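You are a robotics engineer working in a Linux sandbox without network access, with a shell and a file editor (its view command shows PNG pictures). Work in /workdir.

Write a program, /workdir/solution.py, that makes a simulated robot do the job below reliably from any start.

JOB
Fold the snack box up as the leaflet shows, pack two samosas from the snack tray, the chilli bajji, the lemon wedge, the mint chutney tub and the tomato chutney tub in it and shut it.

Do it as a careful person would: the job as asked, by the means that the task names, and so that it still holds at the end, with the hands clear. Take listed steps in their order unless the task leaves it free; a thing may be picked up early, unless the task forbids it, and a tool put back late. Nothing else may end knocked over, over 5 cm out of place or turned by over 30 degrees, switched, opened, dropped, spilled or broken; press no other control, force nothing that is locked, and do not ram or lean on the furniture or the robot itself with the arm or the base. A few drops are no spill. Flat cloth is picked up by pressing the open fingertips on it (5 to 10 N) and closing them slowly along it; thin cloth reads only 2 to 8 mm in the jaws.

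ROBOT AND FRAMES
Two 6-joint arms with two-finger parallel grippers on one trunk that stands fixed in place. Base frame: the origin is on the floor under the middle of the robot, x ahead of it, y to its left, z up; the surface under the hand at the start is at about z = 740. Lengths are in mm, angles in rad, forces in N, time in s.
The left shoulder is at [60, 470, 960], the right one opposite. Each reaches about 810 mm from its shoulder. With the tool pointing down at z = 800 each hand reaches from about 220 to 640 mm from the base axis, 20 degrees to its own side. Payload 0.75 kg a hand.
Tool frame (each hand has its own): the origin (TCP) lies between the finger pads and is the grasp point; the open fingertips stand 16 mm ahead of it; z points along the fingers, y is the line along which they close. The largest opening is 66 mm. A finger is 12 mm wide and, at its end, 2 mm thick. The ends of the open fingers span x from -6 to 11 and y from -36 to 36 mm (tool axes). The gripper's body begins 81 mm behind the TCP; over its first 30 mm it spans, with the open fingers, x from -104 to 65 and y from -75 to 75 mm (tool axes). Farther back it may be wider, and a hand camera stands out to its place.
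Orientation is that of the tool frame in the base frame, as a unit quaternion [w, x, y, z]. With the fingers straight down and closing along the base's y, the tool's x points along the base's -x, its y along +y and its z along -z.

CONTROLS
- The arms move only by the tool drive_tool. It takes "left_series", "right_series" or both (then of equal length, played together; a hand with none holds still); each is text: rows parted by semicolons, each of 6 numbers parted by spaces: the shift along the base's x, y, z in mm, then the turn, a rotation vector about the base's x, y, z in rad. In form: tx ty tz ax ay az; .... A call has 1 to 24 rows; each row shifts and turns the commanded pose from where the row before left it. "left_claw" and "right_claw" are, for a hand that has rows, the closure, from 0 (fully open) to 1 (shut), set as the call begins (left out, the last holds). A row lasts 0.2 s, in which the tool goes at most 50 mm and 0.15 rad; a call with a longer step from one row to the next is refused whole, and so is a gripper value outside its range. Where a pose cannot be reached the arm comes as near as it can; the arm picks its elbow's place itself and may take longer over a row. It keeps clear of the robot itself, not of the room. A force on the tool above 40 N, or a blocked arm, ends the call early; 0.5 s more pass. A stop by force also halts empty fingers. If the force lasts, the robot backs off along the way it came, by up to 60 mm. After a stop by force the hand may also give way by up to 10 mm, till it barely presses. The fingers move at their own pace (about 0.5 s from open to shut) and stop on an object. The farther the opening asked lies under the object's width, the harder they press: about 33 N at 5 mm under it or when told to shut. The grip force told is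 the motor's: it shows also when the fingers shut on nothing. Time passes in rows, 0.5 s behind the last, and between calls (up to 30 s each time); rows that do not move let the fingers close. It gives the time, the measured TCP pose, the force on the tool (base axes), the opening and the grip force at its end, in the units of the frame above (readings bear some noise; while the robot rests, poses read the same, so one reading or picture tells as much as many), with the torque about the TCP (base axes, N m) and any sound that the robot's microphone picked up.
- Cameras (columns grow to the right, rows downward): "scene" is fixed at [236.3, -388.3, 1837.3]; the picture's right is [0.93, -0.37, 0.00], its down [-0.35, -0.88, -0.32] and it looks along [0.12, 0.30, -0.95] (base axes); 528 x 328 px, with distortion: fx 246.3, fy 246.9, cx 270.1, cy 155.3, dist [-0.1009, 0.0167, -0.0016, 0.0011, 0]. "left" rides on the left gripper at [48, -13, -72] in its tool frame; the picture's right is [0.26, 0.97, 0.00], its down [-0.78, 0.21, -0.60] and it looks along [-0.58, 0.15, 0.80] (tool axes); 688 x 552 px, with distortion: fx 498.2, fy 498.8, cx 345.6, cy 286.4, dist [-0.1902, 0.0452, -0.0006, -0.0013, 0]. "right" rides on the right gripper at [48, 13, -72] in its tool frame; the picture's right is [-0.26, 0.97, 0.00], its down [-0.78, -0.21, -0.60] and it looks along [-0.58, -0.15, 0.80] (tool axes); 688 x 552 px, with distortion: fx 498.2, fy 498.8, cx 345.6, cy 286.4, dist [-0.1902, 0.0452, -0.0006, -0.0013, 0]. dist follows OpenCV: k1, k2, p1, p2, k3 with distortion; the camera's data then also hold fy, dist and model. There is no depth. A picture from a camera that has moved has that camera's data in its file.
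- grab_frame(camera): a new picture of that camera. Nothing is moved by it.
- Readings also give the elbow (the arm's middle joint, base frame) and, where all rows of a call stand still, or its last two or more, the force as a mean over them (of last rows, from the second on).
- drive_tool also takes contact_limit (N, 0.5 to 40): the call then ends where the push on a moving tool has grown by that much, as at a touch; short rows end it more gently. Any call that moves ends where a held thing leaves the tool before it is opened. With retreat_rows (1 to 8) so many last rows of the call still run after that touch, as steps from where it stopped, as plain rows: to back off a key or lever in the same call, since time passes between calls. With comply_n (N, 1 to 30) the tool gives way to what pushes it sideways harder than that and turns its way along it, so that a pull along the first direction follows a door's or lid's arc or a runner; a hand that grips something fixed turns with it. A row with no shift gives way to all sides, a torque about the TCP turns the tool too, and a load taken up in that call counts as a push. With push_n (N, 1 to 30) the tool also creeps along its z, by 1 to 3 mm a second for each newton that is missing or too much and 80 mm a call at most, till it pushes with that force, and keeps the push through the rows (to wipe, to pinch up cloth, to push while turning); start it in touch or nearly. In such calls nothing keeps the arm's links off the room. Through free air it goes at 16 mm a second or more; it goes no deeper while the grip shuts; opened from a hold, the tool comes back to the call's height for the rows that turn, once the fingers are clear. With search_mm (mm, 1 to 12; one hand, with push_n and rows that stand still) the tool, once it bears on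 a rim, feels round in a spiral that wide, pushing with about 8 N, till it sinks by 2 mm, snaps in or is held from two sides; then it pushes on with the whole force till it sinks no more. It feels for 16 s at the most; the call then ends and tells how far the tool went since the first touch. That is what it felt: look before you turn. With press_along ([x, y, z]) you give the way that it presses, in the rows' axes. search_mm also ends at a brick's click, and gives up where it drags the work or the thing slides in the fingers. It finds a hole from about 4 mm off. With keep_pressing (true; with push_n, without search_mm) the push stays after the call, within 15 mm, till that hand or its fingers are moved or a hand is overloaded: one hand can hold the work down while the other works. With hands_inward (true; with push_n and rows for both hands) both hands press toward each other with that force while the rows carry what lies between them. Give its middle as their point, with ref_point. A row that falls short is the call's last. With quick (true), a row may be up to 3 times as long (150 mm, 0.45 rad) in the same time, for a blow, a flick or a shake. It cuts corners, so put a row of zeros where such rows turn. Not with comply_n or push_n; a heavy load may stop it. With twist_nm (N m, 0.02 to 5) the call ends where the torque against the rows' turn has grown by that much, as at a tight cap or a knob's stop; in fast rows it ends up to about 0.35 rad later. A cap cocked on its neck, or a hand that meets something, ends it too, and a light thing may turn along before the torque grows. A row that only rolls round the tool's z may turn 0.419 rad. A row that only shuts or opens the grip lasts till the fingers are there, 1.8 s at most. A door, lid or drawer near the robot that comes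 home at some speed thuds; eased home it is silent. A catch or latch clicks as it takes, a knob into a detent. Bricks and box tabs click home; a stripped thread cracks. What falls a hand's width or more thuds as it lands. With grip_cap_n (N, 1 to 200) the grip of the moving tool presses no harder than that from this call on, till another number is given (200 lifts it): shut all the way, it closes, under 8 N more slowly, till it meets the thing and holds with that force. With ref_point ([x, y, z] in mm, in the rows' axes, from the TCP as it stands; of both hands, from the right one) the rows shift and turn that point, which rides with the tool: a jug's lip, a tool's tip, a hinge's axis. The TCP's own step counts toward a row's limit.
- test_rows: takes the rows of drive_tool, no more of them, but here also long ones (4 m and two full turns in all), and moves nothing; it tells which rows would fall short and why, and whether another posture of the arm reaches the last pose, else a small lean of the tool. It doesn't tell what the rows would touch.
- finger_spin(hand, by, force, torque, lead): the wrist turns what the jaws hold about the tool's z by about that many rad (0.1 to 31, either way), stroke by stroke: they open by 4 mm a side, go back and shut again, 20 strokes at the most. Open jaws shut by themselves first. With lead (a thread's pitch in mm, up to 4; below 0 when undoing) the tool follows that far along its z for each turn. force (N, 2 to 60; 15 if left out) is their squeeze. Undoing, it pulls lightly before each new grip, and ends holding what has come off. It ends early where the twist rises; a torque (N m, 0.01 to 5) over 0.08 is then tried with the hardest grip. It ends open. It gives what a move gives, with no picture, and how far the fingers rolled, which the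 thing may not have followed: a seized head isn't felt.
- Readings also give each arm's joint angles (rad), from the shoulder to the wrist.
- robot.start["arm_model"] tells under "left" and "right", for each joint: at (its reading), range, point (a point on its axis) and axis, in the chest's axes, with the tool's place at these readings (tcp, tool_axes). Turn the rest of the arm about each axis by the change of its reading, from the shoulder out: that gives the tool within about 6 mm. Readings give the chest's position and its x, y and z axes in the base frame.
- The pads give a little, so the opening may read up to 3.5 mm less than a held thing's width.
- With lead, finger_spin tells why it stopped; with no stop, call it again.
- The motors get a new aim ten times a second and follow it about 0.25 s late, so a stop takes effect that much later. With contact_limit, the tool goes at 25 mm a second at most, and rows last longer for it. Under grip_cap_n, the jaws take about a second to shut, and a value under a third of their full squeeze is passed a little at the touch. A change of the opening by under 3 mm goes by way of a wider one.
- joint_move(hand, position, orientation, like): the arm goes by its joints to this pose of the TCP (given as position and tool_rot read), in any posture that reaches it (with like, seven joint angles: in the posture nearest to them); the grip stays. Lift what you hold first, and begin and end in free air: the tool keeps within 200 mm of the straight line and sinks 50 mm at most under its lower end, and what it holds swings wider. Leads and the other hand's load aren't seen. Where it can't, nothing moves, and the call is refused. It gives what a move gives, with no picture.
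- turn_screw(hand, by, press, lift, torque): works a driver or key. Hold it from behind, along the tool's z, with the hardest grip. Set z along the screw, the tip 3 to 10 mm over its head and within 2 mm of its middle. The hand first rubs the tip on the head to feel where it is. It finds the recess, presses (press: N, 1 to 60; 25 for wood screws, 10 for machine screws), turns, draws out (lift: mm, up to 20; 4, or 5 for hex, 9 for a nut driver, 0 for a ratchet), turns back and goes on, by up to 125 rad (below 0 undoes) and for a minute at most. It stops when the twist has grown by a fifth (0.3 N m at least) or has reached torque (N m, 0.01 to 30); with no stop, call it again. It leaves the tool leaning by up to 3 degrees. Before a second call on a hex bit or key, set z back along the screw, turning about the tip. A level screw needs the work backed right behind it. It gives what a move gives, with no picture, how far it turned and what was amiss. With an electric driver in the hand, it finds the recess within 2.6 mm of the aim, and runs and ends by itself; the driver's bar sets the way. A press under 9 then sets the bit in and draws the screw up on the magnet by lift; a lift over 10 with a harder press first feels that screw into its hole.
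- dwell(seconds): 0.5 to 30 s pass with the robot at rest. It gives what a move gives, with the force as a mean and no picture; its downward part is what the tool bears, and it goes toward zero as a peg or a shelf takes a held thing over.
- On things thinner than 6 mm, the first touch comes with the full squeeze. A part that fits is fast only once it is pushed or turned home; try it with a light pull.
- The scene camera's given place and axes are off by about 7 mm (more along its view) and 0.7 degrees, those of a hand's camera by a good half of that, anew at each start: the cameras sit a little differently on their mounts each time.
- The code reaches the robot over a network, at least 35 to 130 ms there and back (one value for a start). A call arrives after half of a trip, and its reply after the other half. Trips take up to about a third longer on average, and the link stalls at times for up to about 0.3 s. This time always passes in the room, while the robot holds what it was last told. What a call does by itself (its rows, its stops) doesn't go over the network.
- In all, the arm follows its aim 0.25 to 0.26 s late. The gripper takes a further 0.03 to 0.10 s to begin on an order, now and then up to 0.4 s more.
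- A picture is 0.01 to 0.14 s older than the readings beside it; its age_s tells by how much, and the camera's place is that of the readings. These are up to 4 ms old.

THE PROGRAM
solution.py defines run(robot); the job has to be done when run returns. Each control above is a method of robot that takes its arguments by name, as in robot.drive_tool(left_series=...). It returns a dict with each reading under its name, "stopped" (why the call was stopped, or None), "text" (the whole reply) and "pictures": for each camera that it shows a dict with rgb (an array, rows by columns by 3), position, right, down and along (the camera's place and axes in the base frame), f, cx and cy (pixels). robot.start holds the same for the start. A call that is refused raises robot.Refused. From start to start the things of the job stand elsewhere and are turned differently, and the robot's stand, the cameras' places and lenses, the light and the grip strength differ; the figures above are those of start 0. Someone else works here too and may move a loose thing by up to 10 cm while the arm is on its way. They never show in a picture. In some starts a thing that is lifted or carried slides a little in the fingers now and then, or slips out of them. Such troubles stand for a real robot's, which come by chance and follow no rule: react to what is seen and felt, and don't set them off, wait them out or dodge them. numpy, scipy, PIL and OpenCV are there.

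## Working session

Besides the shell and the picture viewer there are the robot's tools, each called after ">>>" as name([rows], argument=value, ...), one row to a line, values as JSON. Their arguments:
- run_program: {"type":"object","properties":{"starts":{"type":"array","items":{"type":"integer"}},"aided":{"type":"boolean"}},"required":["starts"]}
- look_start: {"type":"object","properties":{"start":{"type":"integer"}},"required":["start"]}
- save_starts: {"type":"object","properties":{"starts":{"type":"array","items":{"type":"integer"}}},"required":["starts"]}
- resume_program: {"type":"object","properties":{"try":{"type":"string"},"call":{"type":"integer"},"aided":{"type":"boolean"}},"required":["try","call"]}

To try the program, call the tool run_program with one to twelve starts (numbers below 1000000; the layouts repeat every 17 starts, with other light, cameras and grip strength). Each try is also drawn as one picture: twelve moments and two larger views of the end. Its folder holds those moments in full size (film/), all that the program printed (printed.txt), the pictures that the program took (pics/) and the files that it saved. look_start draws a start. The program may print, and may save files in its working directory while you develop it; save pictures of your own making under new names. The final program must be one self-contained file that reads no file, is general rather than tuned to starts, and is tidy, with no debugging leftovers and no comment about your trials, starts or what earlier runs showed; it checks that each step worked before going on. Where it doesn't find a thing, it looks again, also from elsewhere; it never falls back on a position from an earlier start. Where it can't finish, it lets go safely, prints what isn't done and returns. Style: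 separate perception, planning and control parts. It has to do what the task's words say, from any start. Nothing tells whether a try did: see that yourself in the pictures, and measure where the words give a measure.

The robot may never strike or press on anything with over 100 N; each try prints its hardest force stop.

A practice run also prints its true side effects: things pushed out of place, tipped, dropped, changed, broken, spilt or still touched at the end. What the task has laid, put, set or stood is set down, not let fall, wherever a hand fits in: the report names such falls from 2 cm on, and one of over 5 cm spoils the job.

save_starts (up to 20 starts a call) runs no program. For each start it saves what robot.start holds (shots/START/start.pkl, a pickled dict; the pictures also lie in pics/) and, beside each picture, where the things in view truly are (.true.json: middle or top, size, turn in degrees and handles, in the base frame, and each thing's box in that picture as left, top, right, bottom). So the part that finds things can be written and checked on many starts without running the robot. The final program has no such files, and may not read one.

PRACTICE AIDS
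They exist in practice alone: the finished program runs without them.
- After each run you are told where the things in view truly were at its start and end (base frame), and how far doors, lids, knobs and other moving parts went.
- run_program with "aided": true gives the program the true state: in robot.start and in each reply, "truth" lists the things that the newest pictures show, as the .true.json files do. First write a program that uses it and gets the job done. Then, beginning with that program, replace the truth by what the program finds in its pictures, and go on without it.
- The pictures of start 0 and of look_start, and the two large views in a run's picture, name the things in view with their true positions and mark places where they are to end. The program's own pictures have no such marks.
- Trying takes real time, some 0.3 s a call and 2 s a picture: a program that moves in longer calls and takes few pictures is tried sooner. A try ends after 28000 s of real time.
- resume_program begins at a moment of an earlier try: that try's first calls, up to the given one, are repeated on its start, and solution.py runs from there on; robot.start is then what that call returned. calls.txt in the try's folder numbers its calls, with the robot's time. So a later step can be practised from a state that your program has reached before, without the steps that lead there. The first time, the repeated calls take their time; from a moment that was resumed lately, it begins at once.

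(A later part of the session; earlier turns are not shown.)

```bash
cd /workdir; cat src/c_control.py; cat src/d_planning.py
```

```text
# ======================================================================================
# Control
# ======================================================================================

STIFFNESS = vec(76, 265, 227, 33, 60, 10.4)          # of the joints, N m per rad
SAG = rad([0, 0.168, 0.205, 0.8, 0.765, 0])         # per N m of the arm's weight
PLAY = rad([0.29, 0.093, 0.4, 0.1, 0.05, 0.2])      # how far a joint trails its aim by friction
PLAY_UNDER_LOAD = rad([0, 0.092, 0, 0, 0, 0])       # and how that grows, per N m
ROW_TIME, MOST_ROWS = 0.2, 24


def joint_loads(hand, q, push):
    """Torques on the joints from the arm's weight, and from exerting push at the fingertips."""
    T, points, axes = arm_chain(hand, q)
    top, elbow, wrist = points[1:4]
    masses = [(0.79, top + (elbow - top) * 0.62, 2), (0.32, elbow + (wrist - elbow) * 0.35, 3),
              (0.41, elbow + (wrist - elbow) * 0.83, 4), (0.715, wrist + T[:3, 2] * 99, 6)]
    weight = np.zeros(6)
    for mass, centre, joints in masses:
        weight[:joints] -= 9.81e-3 * mass * np.cross(axes, centre - points)[:joints, 2]
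    return weight, -(np.cross(apply(T, TIP) - points, push) * axes).sum(1) / 1000


class Arm:
    """Leads one soft arm along true poses, making up for its joints' sag, friction and errors."""

    def __init__(self, rig, hand):
        self.rig, self.world, self.hand = rig, rig.world, hand
        self.read(rig.robot.start)
        self.start_afresh()

    def start_afresh(self):
        """At the start and after a stop, the motors' aim is about where the arm stands."""
        self.goal = self.q.copy()                   # where the joints should be
        self.aim = forward(self.hand, self.q)       # what the motors were last told
        self.push = np.zeros(3)                     # force that the fingertips should exert
        self.trend = np.zeros(6)                    # the way each joint last went
        self.trust = 0                              # how often the aim has been checked

    def read(self, reply):
        hand = self.hand
        w, x, y, z = reply[hand + "_tool_rot"]
        angles = np.delete(np.array(reply[hand + "_joint angles"], float), 2)
        T = frame(Rotation.from_quat([x, y, z, w]).as_matrix(), reply[hand + "_position"])
        q = joints_for(hand, T)
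        self.q = angles if q is None or abs(q - angles).max() > 0.2 else q
        self.opening = float(reply[hand + "_gripper_width"])
        self.squeeze = float(reply[hand + "_grip_force"])

    def pose(self):
        return self.world.tool(self.hand, self.q)

    def target(self):
        return self.world.tool(self.hand, self.goal)

    def tip(self):
        return apply(self.pose(), TIP)

    def lag(self):
        """How far the fingertips are from where they should be."""
        return apply(self.target(), TIP) - self.tip()

    def exerted(self):
        """The force that the fingertips exert, reckoned from how far the joints trail."""
        J = np.array([joint_loads(self.hand, self.q, e)[1] / STIFFNESS for e in np.eye(3)]).T
        return self.push + np.linalg.lstsq(J, self.q - self.goal, rcond=None)[0]

    def through(self, stations, speed=200, push=None, claw=None):
        """A move through joint readings; push is a force, or one for each station."""
        pushes = np.broadcast_to(np.zeros(3) if push is None else push, (len(stations), 3))
        states, cost = [np.r_[self.goal, self.push]], [0.0]
        T = forward(self.hand, self.goal)
        for state in np.c_[np.array(stations), pushes]:
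            first = states[-1]
            for u in np.linspace(0, 1, int(abs(state - first)[:6].max() / 0.03) + 2)[1:]:
                states.append(first + (state - first) * u)
                change = states[-1] - states[-2]
                before, T = T, forward(self.hand, states[-1][:6])
                shift, turn = step_between(before, T)
                cost.append(cost[-1] + 1e-6 + max(
                    np.linalg.norm(shift) / (speed * ROW_TIME),
                    np.linalg.norm(turn) / min(0.12, 0.03 + speed * 0.0008),
                    abs(change[:6]).max() / 0.16, np.linalg.norm(change[6:]) / 3.0))
        return Move(self, np.array(states), np.array(cost), claw, speed > 45)

    def along(self, poses, speed=50, push=None, claw=None):
        """A move through true poses in straight lines."""
        stations, pushes = [], []
        wanted = np.broadcast_to(np.zeros(3) if push is None else push, (len(poses), 3))
        before, first = self.target(), self.push
        for T, last in zip(poses, wanted):
            shift, turn = step_between(before, T)
            count = int(max(np.linalg.norm(shift) / 12, np.linalg.norm(turn) / 0.08)) + 1
            for u in np.linspace(0, 1, count + 1)[1:]:
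                stations.append(self.world.readings_for(self.hand, blend(before, T, u)))
                pushes.append(first + (last - first) * u)
            before, first = T, last
        if any(q is None for q in stations):
            raise Trouble("a pose is out of the %s arm's reach" % self.hand)
        return self.through(stations, speed, np.array(pushes), claw)

    def row(self, q, push):
        """The row that brings the joints to q with this push."""
        weight, load = joint_loads(self.hand, q, push)
        before = joint_loads(self.hand, self.goal, self.push)[1]
        play = PLAY + PLAY_UNDER_LOAD * abs(weight + load)
        change = q - self.goal - (load - before) / STIFFNESS
        self.trend = np.clip(self.trend + change / (0.1 * play), -1, 1)
        aim = forward(self.hand, q - SAG * weight - load / STIFFNESS + self.trend * play)
        row = np.concatenate(step_between(self.aim, aim))
        self.aim, self.goal, self.push = aim, q, push
        return " ".join("%.5f" % v for v in row)

    def follow(self, poses, speed=50, push=None, claw=None, **options):
        return self.rig.play(self.along(poses, speed, push, claw), **options)

    def grip(self, opening, **options):
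        return self.rig.play(self.through([self.goal], push=self.push, claw=opening), **options)

    def learn(self):
        """In free air, whatever keeps the tool off its goal is an error in the aim on record."""
        gain = max(1 / (1 + self.trust), 0.4)
        shift, turn = step_between(forward(self.hand, self.goal), forward(self.hand, self.q))
        self.aim = frame(rot(gain * turn) @ self.aim[:3, :3], self.aim[:3, 3] + gain * shift)
        self.goal = self.goal + gain * (self.q - self.goal)
        self.trust += 1

    def settle(self, T, within=1.0, tries=3):
        """Bring the tool to a pose in free air."""
        for _ in range(tries):
            self.learn()
            if np.linalg.norm(self.tip() - apply(T, TIP)) < within:
                break
            self.follow([T], 40)

    def look(self):
        picture = self.rig.robot.grab_frame(camera=self.hand)["pictures"][self.hand]
        q = joints_for(self.hand, given_camera_pose(picture) @ inverse(nominal_mount(self.hand)))
        return View(self.hand, picture, self.q if q is None else q, self.opening)


class Move:
    """Joint goals and pushes of one arm, with the number of rows that each may be reached in."""

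    def __init__(self, arm, states, cost, claw, brisk):
        self.arm, self.states, self.cost, self.claw, self.brisk = arm, states, cost, claw, brisk

    def row(self, share):
        state = np.array([np.interp(share * self.cost[-1], self.cost, c) for c in self.states.T])
        return self.arm.row(state[:6], state[6:])


class Rig:
    """Both arms."""

    def __init__(self, robot, world):
        self.robot, self.world = robot, world
        self.arms = {hand: Arm(self, hand) for hand in HANDS}

    def play(self, *moves, **options):
        """Play moves together; brisk ones begin and end softly."""
        count = int(np.ceil(max(move.cost[-1] for move in moves)))
        marks = np.arange(1.0, count + 1)
        if count > 1 and any(move.brisk for move in moves):
            marks = np.r_[0.35, marks[:-1], count - vec(0.45, 0.15, 0)]
        for move in moves:
            if move.claw is not None:
                options[move.arm.hand + "_claw"] = float(np.clip(1 - move.claw / OPEN, 0, 1))
        for chunk in np.array_split(marks / count, -(-len(marks) // MOST_ROWS)):
            series = {move.arm.hand + "_series": ";".join(move.row(share) for share in chunk)
                      for move in moves}
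            reply = self.robot.drive_tool(**series, **options)
            for arm in self.arms.values():
                arm.read(reply)
            if reply["stopped"] or "short by" in reply["text"]:
                for move in moves:
                    move.arm.start_afresh()
                raise Trouble("an arm was held up (%s)" % (reply["stopped"] or "out of reach"))


# ======================================================================================
# Planning
# ======================================================================================

TAPER = rad(5.6)                # the fingers' inner faces recede from the tips by this angle


def _panel_cloud(outline):
    rim = [np.linspace(a, b, int(np.linalg.norm(b - a) / 7) + 2)[:-1]
           for a, b in zip(outline, np.roll(outline, -1, 0))]
    low, high = outline.min(0), outline.max(0)
    grid = np.mgrid[low[0] + 7:high[0]:14, low[1] + 7:high[1]:14].reshape(2, -1).T
    flat = np.vstack(rim + [grid[inside_polygon(grid, outline)]])
    return np.c_[flat, np.full(len(flat), CARD / 2)]


PANEL_CLOUDS = {name: _panel_cloud(panel.outline) for name, panel in PANELS.items()}


def box_cloud(frames):
    return np.vstack([apply(T, PANEL_CLOUDS[name]) for name, T in frames.items()])


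def hand_cloud(T, opening):
    jaw = [piece + [0, opening / 2, 0] for piece in (FINGER, CARRIAGE)]
    pieces = jaw + [piece * [1, -1, 1] for piece in jaw] + PALM
    return apply(T, np.vstack([(piece[:, None] + piece[None])[np.triu_indices(len(piece))] / 2
                               for piece in pieces]))


def oriented(z, y):
    """Tool axes with the fingers along z, closing as nearly along y as can be."""
    z = unit(z)
    y = unit(y - z * (z @ y))
    return np.array([np.cross(y, z), y, z]).T


def leaning(heading, lean=0.0, roll=0.0):
    """Tool axes with the fingers leaning from straight down toward a heading."""
    return rot_z(heading) @ rot_y(np.pi - lean) @ rot_z(roll)


def placed(point, R, own=TIP):
    """The pose that puts a point of the tool at a point in the room."""
    return frame(R, point - R @ own)


def shifted(T, shift):
    return frame(T[:3, :3], T[:3, 3] + shift)


def drawn_back(T, distance):
    return shifted(T, -distance * T[:3, 2])


def crease_frame(frames, name, along=0.0):
    """A frame on a panel's crease: x along it, y out along the panel, z the way it folds."""
    panel = PANELS[name]
    return frames[name] @ frame(np.array([panel.axis, panel.out, EZ]).T,
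                                panel.pivot + panel.axis * along)


def width_of(name, along):
    """How far a panel reaches from a point on its crease."""
    panel = PANELS[name]
    out = np.arange(0.1, 200, 0.2)
    line = panel.pivot + panel.axis * along + out[:, None] * panel.out
    return out[inside_polygon(line[:, :2], panel.outline)].max()


def kept_angle(deepest):
    """The angle that a crease springs back to after a fold this deep was held a while."""
    return max(0.0, min(deepest - rad(17), 0.63 * deepest - rad(5)))


def crease_moment(angle, kept):
    """The moment, in N mm, that a long crease takes on the way up from where it rests."""
    most = np.interp(angle, rad([17, 36, 60, 90]), [520, 380, 240, 170])
    return most * np.clip((angle - kept) / (rad(17) + 0.55 * kept), 0, 1)


class Bite:
    """A way to have a flap between the jaws.

    The leading finger's tip bears on the flap near its crease and the trailing finger on its
    free edge, so that turning the hand bends the crease without pushing the box away.
    """

    def __init__(self, name, along, lead, slant, flip, gap=8.0):
        self.name, self.along, self.lead, self.slant, self.flip = name, along, lead, slant, flip
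        self.width, self.gap = width_of(name, along), gap
        self.opening = ((self.width - gap) * np.sin(lead - TAPER) + CARD * np.cos(lead))

    def crease(self, frames):
        return crease_frame(frames, self.name, self.along)

    def axes(self, lead, slant=None):
        across = vec(0, -np.sin(lead), np.cos(lead))
        return (rot(across * (self.slant if slant is None else slant))
                @ oriented(-vec(0, np.cos(lead), np.sin(lead)), across * self.flip))

    def trailing_tip(self, opening):
        return TIP - [0, self.flip * opening / 2, 0]

    def holding(self, frames, opening=None, clear=0.0):
        """The pose with the flap in the jaws; if they are wider, the trailing finger stays."""
        R = self.axes(self.lead)
        tip = vec(0, self.gap, CARD / 2) - self.flip * R[:, 1] * (self.opening + clear)
        return self.crease(frames) @ placed(tip, R, self.trailing_tip(opening or self.opening))

    def pinching(self, frames):
        """The pose with the flap between the shut jaws."""
        return self.crease(frames) @ placed(vec(0, self.gap, 0), self.axes(0.0))

    def pushing(self, frames, lead, overlap, clear=0.0):
        """The pose in which the open jaws' trailing finger bears on the flap from outside."""
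        slope = max(0.0, lead - TAPER)
        R = self.axes(lead)
        tip = vec(0, self.width - overlap * np.cos(slope), -CARD / 2 - overlap * np.sin(slope))
        return self.crease(frames) @ placed(tip - self.flip * R[:, 1] * clear, R,
                                            self.trailing_tip(OPEN))


class Planner:
    """Judges poses and finds ways between them."""

    def __init__(self, rig):
        self.rig, self.world = rig, rig.world
        self.fixtures = np.zeros((0, 3))            # points on things that stand about

    def other_arm(self, hand):
        arm = self.rig.arms[OTHER[hand]]
        _, joints, _ = arm_chain(arm.hand, arm.goal)
        forearm = np.linspace(joints[2], joints[3], 8)[:, None] + 35 * np.vstack([np.eye(3), -np.eye(3)])
        return np.vstack([hand_cloud(arm.target(), arm.opening), forearm.reshape(-1, 3)])

    def everything(self, hand):
        return np.vstack([box_cloud(self.world.frames()), self.fixtures, self.other_arm(hand)])

    def room(self, hand, poses, opening, avoid=None, touch=None):
        """The least room, in mm, along these poses: to the joints' limits and to things.

        The whole hand has to keep off the points in avoid, all but the fingers off those in touch.
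        """
        least, before = 60.0, None
        for T in poses:
            q = self.world.readings_for(hand, T)
            if q is None or (before is not None and abs(q - before).max() > 1.6):
                return -100.0
            before = q
            least = min(least, 120 * np.minimum(q - Q_LOW, Q_HIGH - q).min(),
                        2 * body_clearance(forward(hand, q), opening),
                        apply(T, np.vstack(PALM))[:, 2].min() - TABLE_Z)
            if avoid is not None and len(avoid):
                least = min(least, np.min(hand_distances(T, opening, avoid)))
            if touch is not None:
                least = min(least, 2 * hand_distances(T, opening, touch)[1].min())
        return least

    @staticmethod
    def best(choices, score, what):
        """The choice with the highest score, which has to be positive."""
        top, choice = max(((score(c), c) for c in choices), key=lambda pair: pair[0])
        if top <= 0:
            raise Trouble("found no way to %s (%.0f)" % (what, top))
        return choice

    def _raised(self, hand, T, height):
        inward = unit((shoulder(hand) - T[:3, 3]) * [1, 1, 0])
        for share in (0, 0.4, 0.8, 1.3):
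            q = self.world.readings_for(hand, shifted(T, height * (EZ + share * inward)))
            if q is not None and (q > Q_LOW).all() and (q < Q_HIGH).all():
                return q
        return None

    def _exits(self, hand, T):
        """Ways out from a pose, back along the fingers and up: their lengths and stations."""
        yield 0, []
        for back, height in ((0, 50), (0, 110), (70, 0), (0, 180), (70, 130), (0, 260)):
            stations = [self._raised(hand, drawn_back(T, back), h) for h in sorted({0, height})
                        if h or back]
            if all(q is not None for q in stations):
                yield back + height, stations

    def route(self, arm, T, opening):
        """Joint stations that take the hand to a pose through free air."""
        hand, points = arm.hand, self.everything(arm.hand)
        end = self.world.readings_for(hand, T)
        if end is None:
            raise Trouble("a pose is out of the %s arm's reach" % hand)

        def clearance(q):
            pose = self.world.tool(hand, q)
            return min(min(np.min(hand_distances(pose, w, points)),
                           apply(pose, hand_corners(w))[:, 2].min() - TABLE_Z,
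                           3 * body_clearance(forward(hand, q), w)) for w in {arm.opening, opening})

        def spare(stations, to_beat):
            path = np.vstack([np.linspace(a, b, int(abs(b - a).max() / 0.06) + 2)[1:]
                              for a, b in zip([arm.goal] + stations, stations)])
            off = [abs(path - q).max(1) * 60 + gap - 2 for q, gap in ends]
            least = np.inf
            for q, a, b in zip(path, *off):
                least = min(least, clearance(q) - min(20, a, b))
                if least < to_beat:
                    break
            return least

        ends = [(q, clearance(q)) for q in (arm.goal, end)]
        top = (-np.inf, None)
        for (_, out), (_, back) in sorted(product(self._exits(hand, arm.target()), self._exits(hand, T)),
                                          key=lambda pair: pair[0][0] + pair[1][0]):
            stations = out + back[::-1] + [end]
            top = max(top, (spare(stations, top[0]), stations), key=lambda pair: pair[0])
            if top[0] >= 0:
                break
        if top[0] < -14:
            raise Trouble("found no free way for the %s hand" % hand)
        return top[1]
```

```bash
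cd /workdir; cat src/e_job.py; cat dev/lib.py dev/exp.py dev/dry.sh dev/lg.sh dev/l2.sh dev/sh.py; cat solution.py
```

```text
# ======================================================================================
# The job
# ======================================================================================

HOLD_FORCE = 20.0

# Rolling the front wall with one finger: the angles of its three creases and the hand's lean
# (degrees), the finger's overlap with the free edge, and its forces along and across the card.
ROLL = [(7, 0, 0, 35, 12, 0, 0), (17, 8, 7, 22, 10, 1, 4.5), (36, 8, 7, 14, 10, 1, 3.5),
        (60, 7, 6, 8, 11, 1, 3), (75, 7, 6, 6, 11, 0, 3), (90, 7, 6, 4, 10, 0, 3),
        (93, 20, 12, 0, 10, 0, 8), (93, 42, 11, 0, 10, 0, 6.5), (84, 50, 11, 0, 10, 3, 6),
        (85, 70, 11, 0, 10, 3, 6), (87, 90, 11, 0, 10, 2, 7), (87, 92, 22, 0, 10, 2, 10),
        (87, 92, 40, 0, 10, 0, 8)]


def trace(*words):
    pass


class Job:
    def __init__(self, robot):
        self.robot = robot
        self.world = World(robot.start["pictures"]["scene"])
        self.rig = Rig(robot, self.world)
        self.arms = self.rig.arms
        self.plan = Planner(self.rig)

    # ---- who does what ---------------------------------------------------------------

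    def share_out(self):
        """Name the hands and the box's sides after the way the blank lies."""
        front_to_left = self.world.box()[1, 0] > 0
        self.front, self.back = (self.arms[h] for h in (HANDS if front_to_left else HANDS[::-1]))
        self.near, self.far = "+-" if front_to_left else "-+"
        self.toward_robot = 1 if front_to_left else -1

    def frames(self, base=None, **angles):
        """The panels' frames, were the box or some of its creases elsewhere."""
        return panel_frames(self.world.box() if base is None else base,
                            {**self.world.angles(), **angles})

    # ---- getting about ---------------------------------------------------------------

    def travel(self, arm, T, opening=None):
        stations = self.plan.route(arm, T, arm.opening if opening is None else opening)
        self.rig.play(arm.through(stations, claw=opening))
        arm.learn()

    def park(self, arm):
        self.travel(arm, frame(leaning(0.0), (330, -380 * SIDE[arm.hand], 980)))

    def view_poses(self, arm, point, bearing, height):
        """Poses, fingers about down, from which the camera sees a point toward a bearing."""
        mount = self.world.mount(arm.hand)
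        for turn in rad([0, 15, -15, 30, -30, 50, -50]):
            for lean in rad([0, 15, -15]):
                R = leaning(bearing + turn + SIDE[arm.hand] * 0.26, lean)
                sight = R @ mount[:3, :3] @ unit([0, -0.15, 1])
                eye = point + sight * height / sight[2]
                yield abs(turn) + abs(lean), placed(eye, R, mount[:3, 3])

    def look_at(self, arm, point, bearing, height=250):
        points = self.plan.everything(arm.hand)
        _, T = self.plan.best(
            self.view_poses(arm, point, bearing, height),
            lambda c: (min(self.plan.room(arm.hand, [c[1]], OPEN, points), 25) - 10) / (1 + c[0]),
            "look at the work")
        self.travel(arm, T, OPEN)
        return self.look(arm)

    def look(self, arm):
        view = arm.look()
        view.seen = self.world.see_box(view)
        trace("look", view)
        return view

    # ---- holding the box down --------------------------------------------------------

    def hold(self, arm, spots, avoid, force=HOLD_FORCE):
        """Press shut fingers on one of some spots (box frame), keeping off the other hand's way."""
        box, hand = self.world.box(), arm.hand
        card = box_cloud(self.world.frames())
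        avoid = np.vstack([avoid, self.plan.fixtures, card[card[:, 2] > TABLE_Z + 12]])

        def choices():
            for rank, spot in enumerate(spots):
                point = apply(box, np.r_[spot, CARD + 1])
                heading = np.arctan2(*(point - shoulder(hand))[1::-1])
                for turn in rad([0, 35, -35]):
                    for lean in rad([15, 28, 40]):
                        for roll in rad([0, 60, -60, 120, -120]):
                            yield (3 * rank + 10 * lean + abs(roll),
                                   placed(point, leaning(heading + turn, lean, roll)))

        cost, T = self.plan.best(
            choices(), lambda c: (min(self.plan.room(hand, [c[1]], 0, avoid), 25) - 4) / (20 + c[0]),
            "hold the box down")
        self.travel(arm, shifted(T, 25 * EZ), 0)
        arm.follow([T, T], 60, push=[np.zeros(3), -force * EZ])
        trace("hold", arm)

    def let_go(self, arm):
        T = arm.target()
        arm.follow([T, shifted(T, 30 * EZ)], 80)

    # ---- moving the box --------------------------------------------------------------

    def take_wall(self, arm, wall, alongs, avoid, places=()):
        """Pinch a standing wall from above, so that the box can be taken to some places."""
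        frames, box = self.frames(), self.world.box()
        points = np.vstack([self.plan.fixtures, self.plan.other_arm(arm.hand), avoid])

        def score(bite):
            T = bite.pinching(frames)
            way = [drawn_back(T, 45), T] + [place @ inverse(box) @ T for place in places]
            return min(self.plan.room(arm.hand, way, 30, points, box_cloud(frames)), 25) / (1 + bite.slant ** 2)

        bite = self.plan.best((Bite(wall, along, 0.0, slant, flip, 20) for along, slant, flip
                               in product(alongs, rad([0, 20, -20]), (1, -1))), score, "take the box")
        T = bite.pinching(frames)
        self.travel(arm, drawn_back(T, 45), 30)
        arm.follow([T], 70)
        arm.grip(0)
        trace("wall", arm)

    def carry(self, arm, place, lift=0.0):
        """Take the box, which the hand has by a wall, to a place."""
        T = place @ inverse(self.world.box()) @ arm.target()
        arm.follow([shifted(T, lift * EZ)], 60)
        self.world.x[self.world.at["box"]] = [*place[:2, 3], np.arctan2(place[1, 0], place[0, 0])]
        self.world.loosen("box", [3, 3, 0.03])

    def leave_wall(self, arm):
        arm.grip(26)
        arm.follow([drawn_back(arm.target(), 45)], 90)

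    # ---- folding ---------------------------------------------------------------------

    def push_path(self, bite, start, end, kept, clear=0.0):
        """Poses and forces for pushing a flap on with the trailing finger, fingers about down."""
        poses, forces = [], []
        for angle in np.linspace(start, end, int(abs(end - start) / rad(8)) + 2):
            frames = self.frames(**{bite.name: angle})
            lean, overlap, grab = (np.interp(angle, rad([20, 50, 85]), values) for values in
                                   (rad([12, 10, 4]), (7.5, 9, 13), (4, 3, 0)))
            poses.append(bite.pushing(frames, np.pi / 2 - angle - lean, overlap, clear))
            forces.append(bite.crease(frames)[:3, :3]
                          @ [0, -grab, crease_moment(angle, kept) / (bite.width - 5)])
        return poses, forces

    def choose_push(self, name, arms, alongs, deepest):
        """The arm and the way to push a flap over from where it rests."""
        angle, card = self.world.angle(name), box_cloud(self.world.frames())

        def score(choice):
            arm, bite = choice
            poses = self.push_path(bite, angle, deepest, angle)[0]
            room = self.plan.room(arm.hand, [shifted(poses[0], 35 * EZ)] + poses[::4], OPEN,
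                                  self.plan.fixtures, card)
            return min(room, 20) / (1 + bite.slant ** 2)

        return self.plan.best(((arm, Bite(name, along, 0.0, slant, flip)) for arm, along, slant, flip in
                               product(arms, alongs, rad([0, 18, -18, 32, -32]), (1, -1))),
                              score, "push the " + name)

    def turn_path(self, bite, start, end):
        return [bite.holding(self.frames(**{bite.name: angle}))
                for angle in np.linspace(start, end, int(abs(end - start) / rad(10)) + 2)]

    def way_in(self, bite):
        frames, wide = self.frames(), bite.opening + 18
        return [drawn_back(bite.holding(frames, wide, clear), back)
                for back, clear in ((40, 7), (6, 4), (0, 0.5))]

    def choose_bite(self, name, arms, alongs, deepest):
        """The arm and the bite that fold a flap, as it stands on the table, with most room."""
        frames, angle = self.frames(), self.world.angle(name)
        card = box_cloud(frames)

        def choices():
            for along, slant, lead, flip in product(alongs, rad([0, 18, -18, 36, -36]), rad([25, 35, 45]), (1, -1)):
                for gap in range(8, int(width_of(name, along)) - 14, 2):
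                    bite = Bite(name, along, lead, slant, flip, gap)
                    if apply(bite.holding(frames), hand_corners(bite.opening))[:, 2].min() > TABLE_Z + 1:
                        yield from ((arm, bite) for arm in arms)
                        break

        def score(choice):
            arm, bite = choice
            entry = self.way_in(bite)[::2]
            rest = self.turn_path(bite, angle, rad(70))[::2] + self.push_path(bite, rad(70), deepest)[0][::3]
            room = min(self.plan.room(arm.hand, entry, bite.opening + 18, self.plan.fixtures, card),
                       self.plan.room(arm.hand, entry[1:] + rest, bite.opening, self.plan.fixtures))
            return min(room, 20) * (bite.width - bite.gap) / (1 + bite.lead ** 2 + bite.slant ** 2)

        return self.plan.best(choices(), score, "take hold of the " + name)

    def twist_path(self, bite, start, end):
        return [bite.pinching(self.frames(**{bite.name: angle}))
                for angle in np.linspace(start, end, int(abs(end - start) / rad(15)) + 2)]

    def choose_twist(self, arm, ear, deepest):
        """How to pinch an ear from above so that the hand can turn it all the way in."""
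        upward = np.sign(crease_frame(self.frames(), ear)[2, 0])

        def score(bite):
            poses = self.twist_path(bite, self.world.angle(ear), deepest)
            room = self.plan.room(arm.hand, [drawn_back(poses[0], 35)] + poses, 0, self.plan.fixtures)
            return min(room, 30) / (1 + 3 * np.cos(bite.slant) ** 2)

        return self.plan.best((Bite(ear, 6 * upward, 0.0, -slant * upward, flip, 33) for slant, flip
                               in product(rad([90, 78, 102]), (1, -1))), score, "turn the " + ear)

    def twist(self, arm, bite, deepest):
        ear = bite.name
        poses = self.twist_path(bite, self.world.angle(ear), deepest)
        self.travel(arm, drawn_back(poses[0], 35), 24)
        arm.follow(poses[:1], 70)
        arm.grip(0)
        arm.follow(poses, 120)
        trace("turned", arm)
        trace("look", arm.look())
        self.robot.dwell(seconds=7)
        kept = kept_angle(deepest)
        arm.follow(self.twist_path(bite, deepest, kept), 120)
        arm.grip(24)
        arm.follow([drawn_back(arm.target(), 35)], 90)
        self.world.assume(ear, kept, rad(6))

    # ---- the double front wall -------------------------------------------------------

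    def roll_path(self, bite, steps):
        poses, forces = [], []
        for front, top, inner, lean, overlap, grab, force in steps:
            frames = self.frames(front=rad(front), top=rad(top), inner=rad(inner))
            poses.append(bite.pushing(frames, rad(90 - front - top - inner - lean), overlap))
            forces.append(bite.crease(frames)[:3, :3] @ [0, -grab, force])
        return poses, forces

    def choose_roll(self):
        card = box_cloud(self.world.frames())

        def score(bite):
            poses = self.roll_path(bite, ROLL)[0]
            way = [shifted(poses[0], self.world.box()[:3, :3] @ [25, 0, 30])] + poses
            return min(self.plan.room(self.front.hand, way, OPEN, self.plan.fixtures), 25) / (1 + bite.slant ** 2)

        return self.plan.best((Bite("inner", 0.0, 0.0, slant, flip) for slant, flip in
                               product(rad([0, 15, -15]), (1, -1))), score, "roll the front wall")
import glob,pickle,json,sys,os
for _f in sorted(glob.glob('/workdir/src/[a-e]_*.py')): exec(compile(open(_f).read(),_f,'exec'))
np.set_printoptions(precision=2,suppress=True,linewidth=200)
def overlay(view):
    im=(255*(view.rgb/255.)**0.7).astype(np.uint8).copy(); e=getattr(view,'edges',None)
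    if e is not None:
        for p,a,c,cl in zip(e['uv'],view.agree,e['on_card'],e['clear']):
            if cl: cv2.circle(im,tuple(np.round(p*16).astype(int)),16 if view.camera!='scene' else 6,((0,255,255) if a else (255,0,255)) if c else ((0,200,0) if a else (255,0,0)),-1,cv2.LINE_AA,4)
    return im
def sheet(ims,cols,path='/workdir/v/a.png',scale=1):
    ims=[cv2.resize(i,None,fx=scale,fy=scale,interpolation=cv2.INTER_AREA) if scale!=1 else i for i in ims]
    H=max(i.shape[0] for i in ims);W=max(i.shape[1] for i in ims); S=np.zeros((H*-(-len(ims)//cols),W*cols,3),np.uint8)
    for k,i in enumerate(ims): S[k//cols*H:k//cols*H+i.shape[0],k%cols*W:k%cols*W+i.shape[1]]=i
    cv2.imwrite(path,S[:,:,::-1])
import time
SHORT=lambda n:n.replace('snack box ','').replace('right ','R').replace('left ','L').replace(' wall','').replace(' ','')
class Proxy:
    "logs calls; keeps the newest truth"
    def __init__(s,robot,n=0): s.r=robot; s.start=robot.start; s.Refused=robot.Refused; s.n=n; s.truth={}; s.f=open('dbg.txt','w'); s.last=robot.start; s.take(robot.start); s.t0=time.time()
    def take(s,r):
        t=r.get('truth'); t=t['things'] if isinstance(t,dict) else (t or []); s.fresh=[]
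        for k in t:
            n=k['name']; n=n+'2' if n in s.fresh else n
            s.truth[n]=k; s.fresh.append(n)
    def __getattr__(s,m):
        if m.startswith('__'): raise AttributeError(m)
        def f(**kw):
            r=getattr(s.r,m)(**kw); s.n+=1; s.take(r)
            if 't' in r: s.last=r
            for l in r['text'].split('\n'):
                if l and not l.startswith(('left_','right_','t:','chest','taken')) and 'allow' not in l: s.log('   !',l[:230])
            return r
        return f
    def log(s,*a): print('[%d]'%s.n,*a,file=s.f,flush=True)
    def state(s):
        b=s.truth.get('snack box',{})
        return ('box %s %s tilt %s | '%(b.get('centre'),b.get('yaw'),b.get('tilt')))+' '.join('%s=%.1f'%(SHORT(n),s.truth[n]['now']) for n in s.fresh if 'now' in s.truth[n] and abs(s.truth[n]['now'])>0.15)
def truebox(px):
    b=px.truth['snack box']; return vec(*b['centre'][:2],rad(b['yaw']-90))
def save(name,view): cv2.imwrite(name+'.jpg',overlay(view)[:,:,::-1])
def tool_axes(z,y):
    z=unit(z); y=unit(np.asarray(y,float)-z*(z@y)); return np.array([np.cross(y,z),y,z]).T
def at(p,R,off=TIP): return frame(R,np.asarray(p,float)-R@off)

def dump(name,px,rig,**extra):
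    pickle.dump((px.n,rig.world.__dict__,{h:{k:v for k,v in a.__dict__.items() if k not in('rig','world')} for h,a in rig.arms.items()},extra),open(name+'.pkl','wb')); px.log('checkpoint',name)
def load(path,robot):
    d=pickle.load(open('/workdir/runs/'+path+'.pkl','rb')); n,wd,ad=d[:3]; px=Proxy(robot,n); w=World.__new__(World); w.__dict__=wd
    rig=Rig.__new__(Rig); rig.robot=px; rig.world=w; rig.arms={}
    for h in ad: a=rig.arms[h]=Arm.__new__(Arm); a.__dict__=dict(ad[h],rig=rig,world=w)
    return px,w,rig
def where(px,a,tag,off=TIP):
    Bi=inverse(a.world.box()); p=apply(Bi@a.pose(),off); px.log(tag,a.hand[0],'tip',p.round(1),'err',(p-apply(Bi@a.target(),off)).round(1),'turn',np.degrees(Bi[:3,:3]@step_between(a.target(),a.pose())[1]).round(1),'ex',(Bi[:3,:3]@a.exerted()).round(1),'w',a.opening,'sq',getattr(a,'squeeze',0))
def snap(px,a,name,fit=False):
    v=a.look()
    if fit: a.world.see_box(v)
    save(name,v); px.log(name,px.state()); return v
def fly(a,T,claw=None):
    a.rig.play(a.through([a.world.readings_for(a.hand,T)],claw=claw)); a.learn()
def up(T,d): return frame(T[:3,:3],T[:3,3]+[0,0,d])
def back(T,d): return frame(T[:3,:3],T[:3,3]-T[:3,2]*d)
def fork(C,W,s,lead,lean,flip,opening=None):
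    "C: crease frame (x axis, y out, z normal; origin mid-thickness). returns pose, opening"
    z=-vec(0,np.cos(lead),np.sin(lead)); n=vec(0,-np.sin(lead),np.cos(lead))
    w=max((W-s)*(np.sin(lead)-0.098*np.cos(lead))+CARD*np.cos(lead),CARD)
    R=rot(n*lean)@tool_axes(z,n*flip)
    return C@at(vec(0,s,CARD/2)-n*w/2+n*((opening or w)-w)/2,R),w
def crease(F,name,along):
    p=PANELS[name]; return F[name]@frame(np.array([p.axis,p.out,EZ]).T,p.pivot+p.axis*along)

class Dry:
    "offline stand-in: checks reach and keep-out only"
    Refused=Exception
    def __init__(s): s.start={'text':'','t':0}; s.rows=0
    def dwell(s,**k): return {'text':''}
def dry():
    global snap,dump,where
    snap=lambda *a,**k:None; dump=lambda *a,**k:None; where=lambda *a,**k:None
    Proxy.log=lambda s,*a:print(*a); Arm.learn=lambda s:None; Job.look=lambda s,a:None; Arm.look=lambda s:None
    def play(rig,*moves,**o):
        for m in moves:
            a=m.arm
            if m.claw is not None: a.opening=m.claw
            Ts=[a.world.tool(a.hand,q) for q in m.states[:,:6]]; Q=m.states[:,:6]
            lim=np.minimum(Q-Q_LOW,Q_HIGH-Q).min(0); body=min(body_clearance(forward(a.hand,q),a.opening) for q in Q); low=min(apply(T,hand_corners(a.opening))[:,2].min() for T in Ts)-740
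            import inspect; ln=[f.lineno for f in inspect.stack() if f.function=='run'][0]
            print('line',ln,a.hand[0],'rows %d'%m.cost[-1],'q',Q[-1],'body %.0f low %.0f'%(body,low),'<<<< LIMIT' if lim.min()<0 else '','<<<< BODY' if body<4 else '','<<<< TABLE' if low<-1 else '')
            a.goal=a.q=Q[-1]; a.push=m.states[-1,6:]
    Rig.play=play
    os.chdir('/tmp'); run(Dry())
exec(open('/workdir/dev/lib.py').read())
def truth_now(px):
    return px.state()
def setup(job,px):
    global trace
    job.count=0
    def trace(tag,o=None,*more):
        w=job.world
        if isinstance(o,View):
            job.count+=1; name='%03d'%px.n; save(name,o); s=getattr(o,'seen',{})
            if 'snack box' in px.truth and not hasattr(job,'offset'): job.offset=w.box()@inverse(frame(rot_z(truebox(px)[2]),[*truebox(px)[:2],740]))
            d=''
            if 'snack box' in px.fresh:
                t=truebox(px); E=inverse(job.offset@frame(rot_z(t[2]),[*t[:2],740]))@w.box(); d='err %s %.1f'%(E[:2,3].round(1),np.degrees(np.arctan2(E[1,0],E[0,0])))
            px.log(tag,o.camera,name,np.sum(list(s.values()),0),d,'|',' '.join('%s=%.1f'%(n.replace(' ',''),np.degrees(a)) for n,a in w.angles().items() if abs(a)>.02),'|',px.state(),*more)
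        elif isinstance(o,Arm): where(px,o,tag)
        else: px.log(tag,o,*more)
def jdump(name,job):
    extra={k:v for k,v in job.__dict__.items() if k not in('robot','world','rig','arms','plan','front','back')}; extra['fixtures']=job.plan.fixtures
    dump(name,job.robot,job.rig,**extra)
def jload(path,robot):
    px,w,rig=load(path,robot); d=pickle.load(open('/workdir/runs/'+path+'.pkl','rb')); extra=d[3] if len(d)>3 else {}
    job=Job.__new__(Job); job.robot=px; job.world=w; job.rig=rig; job.arms=rig.arms; job.plan=Planner(rig); job.plan.fixtures=extra.pop('fixtures',job.plan.fixtures); job.__dict__.update(extra); job.share_out(); setup(job,px)
    return job,px,w
cd /workdir; python3 -c "exec(open('solution.py').read()); dry()" 2>&1 | tail -${1:-50}
/workdir/dev/last.sh ${1:-60} 450 | sed -E 's/[LR]frontear=89..//g; s/ (front|inner|walltop|[LR]side)=(89|90)\..//g; s/ (front|top|inner|side.|frontear.)=(8[789]|9[01])\..//g; s/box \[.*tilt 0//; s/turn \[[^]]*\]//; s/back=0\..//; s/  +/ /g' | cut -c1-${2:-200}
d=$(ls -d /workdir/runs/* | tail -1); cut -c1-500 $d/dbg.txt | sed -E 's/[LR](back|front)ear=[0-9.]*//g; s/ (front|inner|walltop|[LR]side)=(89|90)\..//g; s/ (front|top|inner|side.|frontear.|backear.)=(8[3-9]|9[01])\..//g; s/turn \[[^]]*\]//; s/\.0([],])/\1/g; s/ tilt 0//; s/  +/ /g' | cut -c1-${2:-170} | tail -${1:-60}; tail -3 $d/printed.txt
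import sys,glob,cv2,numpy as np,os
# sh.py [run] cols scale names...
a=sys.argv[1:]
d=sorted(glob.glob('/workdir/runs/*'))[-1]
if not a[0].isdigit(): d=glob.glob('/workdir/runs/'+a.pop(0)[1:]+'*')[0]
cols=int(a[0]); sc=float(a[1]); ims=[]
for n in a[2:]:
    for f in sorted(glob.glob(d+'/'+n+('' if '.' in n else '.jpg'))):
        i=cv2.resize(cv2.imread(f),None,fx=sc,fy=sc,interpolation=cv2.INTER_AREA if sc<1 else cv2.INTER_CUBIC); cv2.putText(i,os.path.basename(f)[:-4],(4,16),0,.55,(0,255,255),1,cv2.LINE_AA); ims.append(i)
H=max(i.shape[0] for i in ims);W=max(i.shape[1] for i in ims); S=np.zeros((H*-(-len(ims)//cols),W*cols,3),np.uint8)
for k,i in enumerate(ims): S[k//cols*H:k//cols*H+i.shape[0],k%cols*W:k%cols*W+i.shape[1]]=i
cv2.imwrite('/workdir/v/a.png',S); print(S.shape)
exec(open('/workdir/dev/exp.py').read())
def run(robot):
    job,px,w=jload('037_start8/flap',robot); L,R=job.arms['left'],job.arms['right']; w.assume('back',rad(38),.02); w.assume('lid',rad(.5),.02)
    B=w.box(); Rb=B[:3,:3]; OP=66
    FR=lambda b,l,f=52: job.frames(back=rad(b),lid=rad(l),flap=rad(f))
    def poke(b,l,s,lean,f,clear=0,OP=OP):
        return placed(apply(FR(b,l)['lid'],[-144.8-s,0,-1-clear]),Rb@rot_y(-rad(lean))@oriented(-EZ,f*EX),TIP+[0,f*(OP/2+1),0])
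    S=[(38,0,168,65,0,0),(60,3,168,58,.6,0),(88,8,164,50,1,.5),(91,20,158,45,3,1.5),(91,40,145,35,2.5,2),(91,55,100,22,2.5,1.5),(90,62,62,16,3.5,2),(89,65,44,16,4,2),(89,66,44,40,4,0)]
    f=max((1,-1),key=lambda r:job.plan.room('right',[poke(*s[:4],r) for s in S],OP)); P=[poke(*s[:4],f) for s in S]; px.log('flip',f,job.plan.room('right',P,OP))
    F=[FR(*s[:2])['lid'][:3,:3]@[s[5],0,s[4]] for s in S]
    fr=job.frames()
    avoid=np.vstack([hand_cloud(T,OP) for T in P[:5]]+[box_cloud({k:v for k,v in FR(91,l).items() if 'lid' in lineage(k) or k in('top','inner')}) for l in (20,30,42)])
    cand=[Bite('side+',x,0.,s,f,26) for x in (30,40,50) for s in rad([-20,-30,-40]) for f in (1,-1)]
    sc=lambda b:min(job.plan.room('left',[drawn_back(b.pinching(fr),45),b.pinching(fr)],20,avoid),10)-.1*b.along-2*abs(b.slant)
    hb=max(cand,key=sc); px.log(hb.along,hb.slant,hb.flip,sc(hb)); T=hb.pinching(fr)
    job.travel(L,drawn_back(T,45),26); L.follow([T],70); L.grip(0); L.follow([T],push=-14*EZ); where(px,L,'pinch')
    job.travel(R,poke(*S[0][:4],f,25),OP)
    for k in range(len(S)):
        R.follow([P[k]],80,push=F[k]); where(px,R,str(S[k])); snap(px,R,'a%d'%k)
        if k==4: L.follow([T]); L.grip(22); L.follow([drawn_back(T,60)],90); snap(px,L,'a4b')
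    P[-1]=poke(90,66,44,40,f,0,58); R.follow([P[-1]],20,push=-4*EZ,claw=58); where(px,R,'nest'); snap(px,R,'a9')
    w.assume('back',rad(90),.03); w.assume('lid',rad(66),.05); w.loosen('box',[5,5,.03]); jdump('over',job)
    def tuck(l,a,f,clear=0): return placed(apply(FR(90,l,a)['flap'],[-327.9-26,0,-2-clear]),Rb@rot_y(rad(45))@oriented(-EZ,f*EX))
    Q=[(66,52,0),(70,70,2),(72,88,3.5),(75,104,5),(79,104,5),(82,102,5)]
    g=max((1,-1),key=lambda r:job.plan.room('left',[tuck(*q[:2],r) for q in Q],0))
    job.travel(L,tuck(66,52,g,25),0); snap(px,L,'b')
    for k,(l,a,fx) in enumerate(Q):
        job.rig.play(L.along([tuck(l,a,g)],40,push=Rb@[-fx,0,-.3*fx]),R.along([P[-1]],push=Rb@[fx,0,-2])); where(px,L,str((l,a))); snap(px,L,'c%d'%k)
    R.follow([poke(90,82,44,32,f,0,58)],push=Rb@[5,0,-4]); snap(px,R,'d0')
    job.rig.play(L.along([drawn_back(L.target(),40)],40),R.along([R.target()],push=Rb@[0,0,-4])); snap(px,L,'d1'); jdump('tucked',job)
    press=lambda z:B@placed(vec(70,0,z),rot_y(rad(30))@oriented(-EZ,g*EX))
    L.follow([shifted(press(100),Rb@[30,0,0]),press(85)],80); L.follow([press(51)],40,push=-5*EZ); snap(px,L,'d2'); px.dwell(seconds=20); snap(px,L,'d3'); jdump('pressed',job)
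    R.follow([drawn_back(R.target(),30)]); snap(px,L,'d4'); job.let_go(L); snap(px,L,'d5'); px.dwell(seconds=30); snap(px,L,'d6'); px.dwell(seconds=30); snap(px,L,'d7')
```

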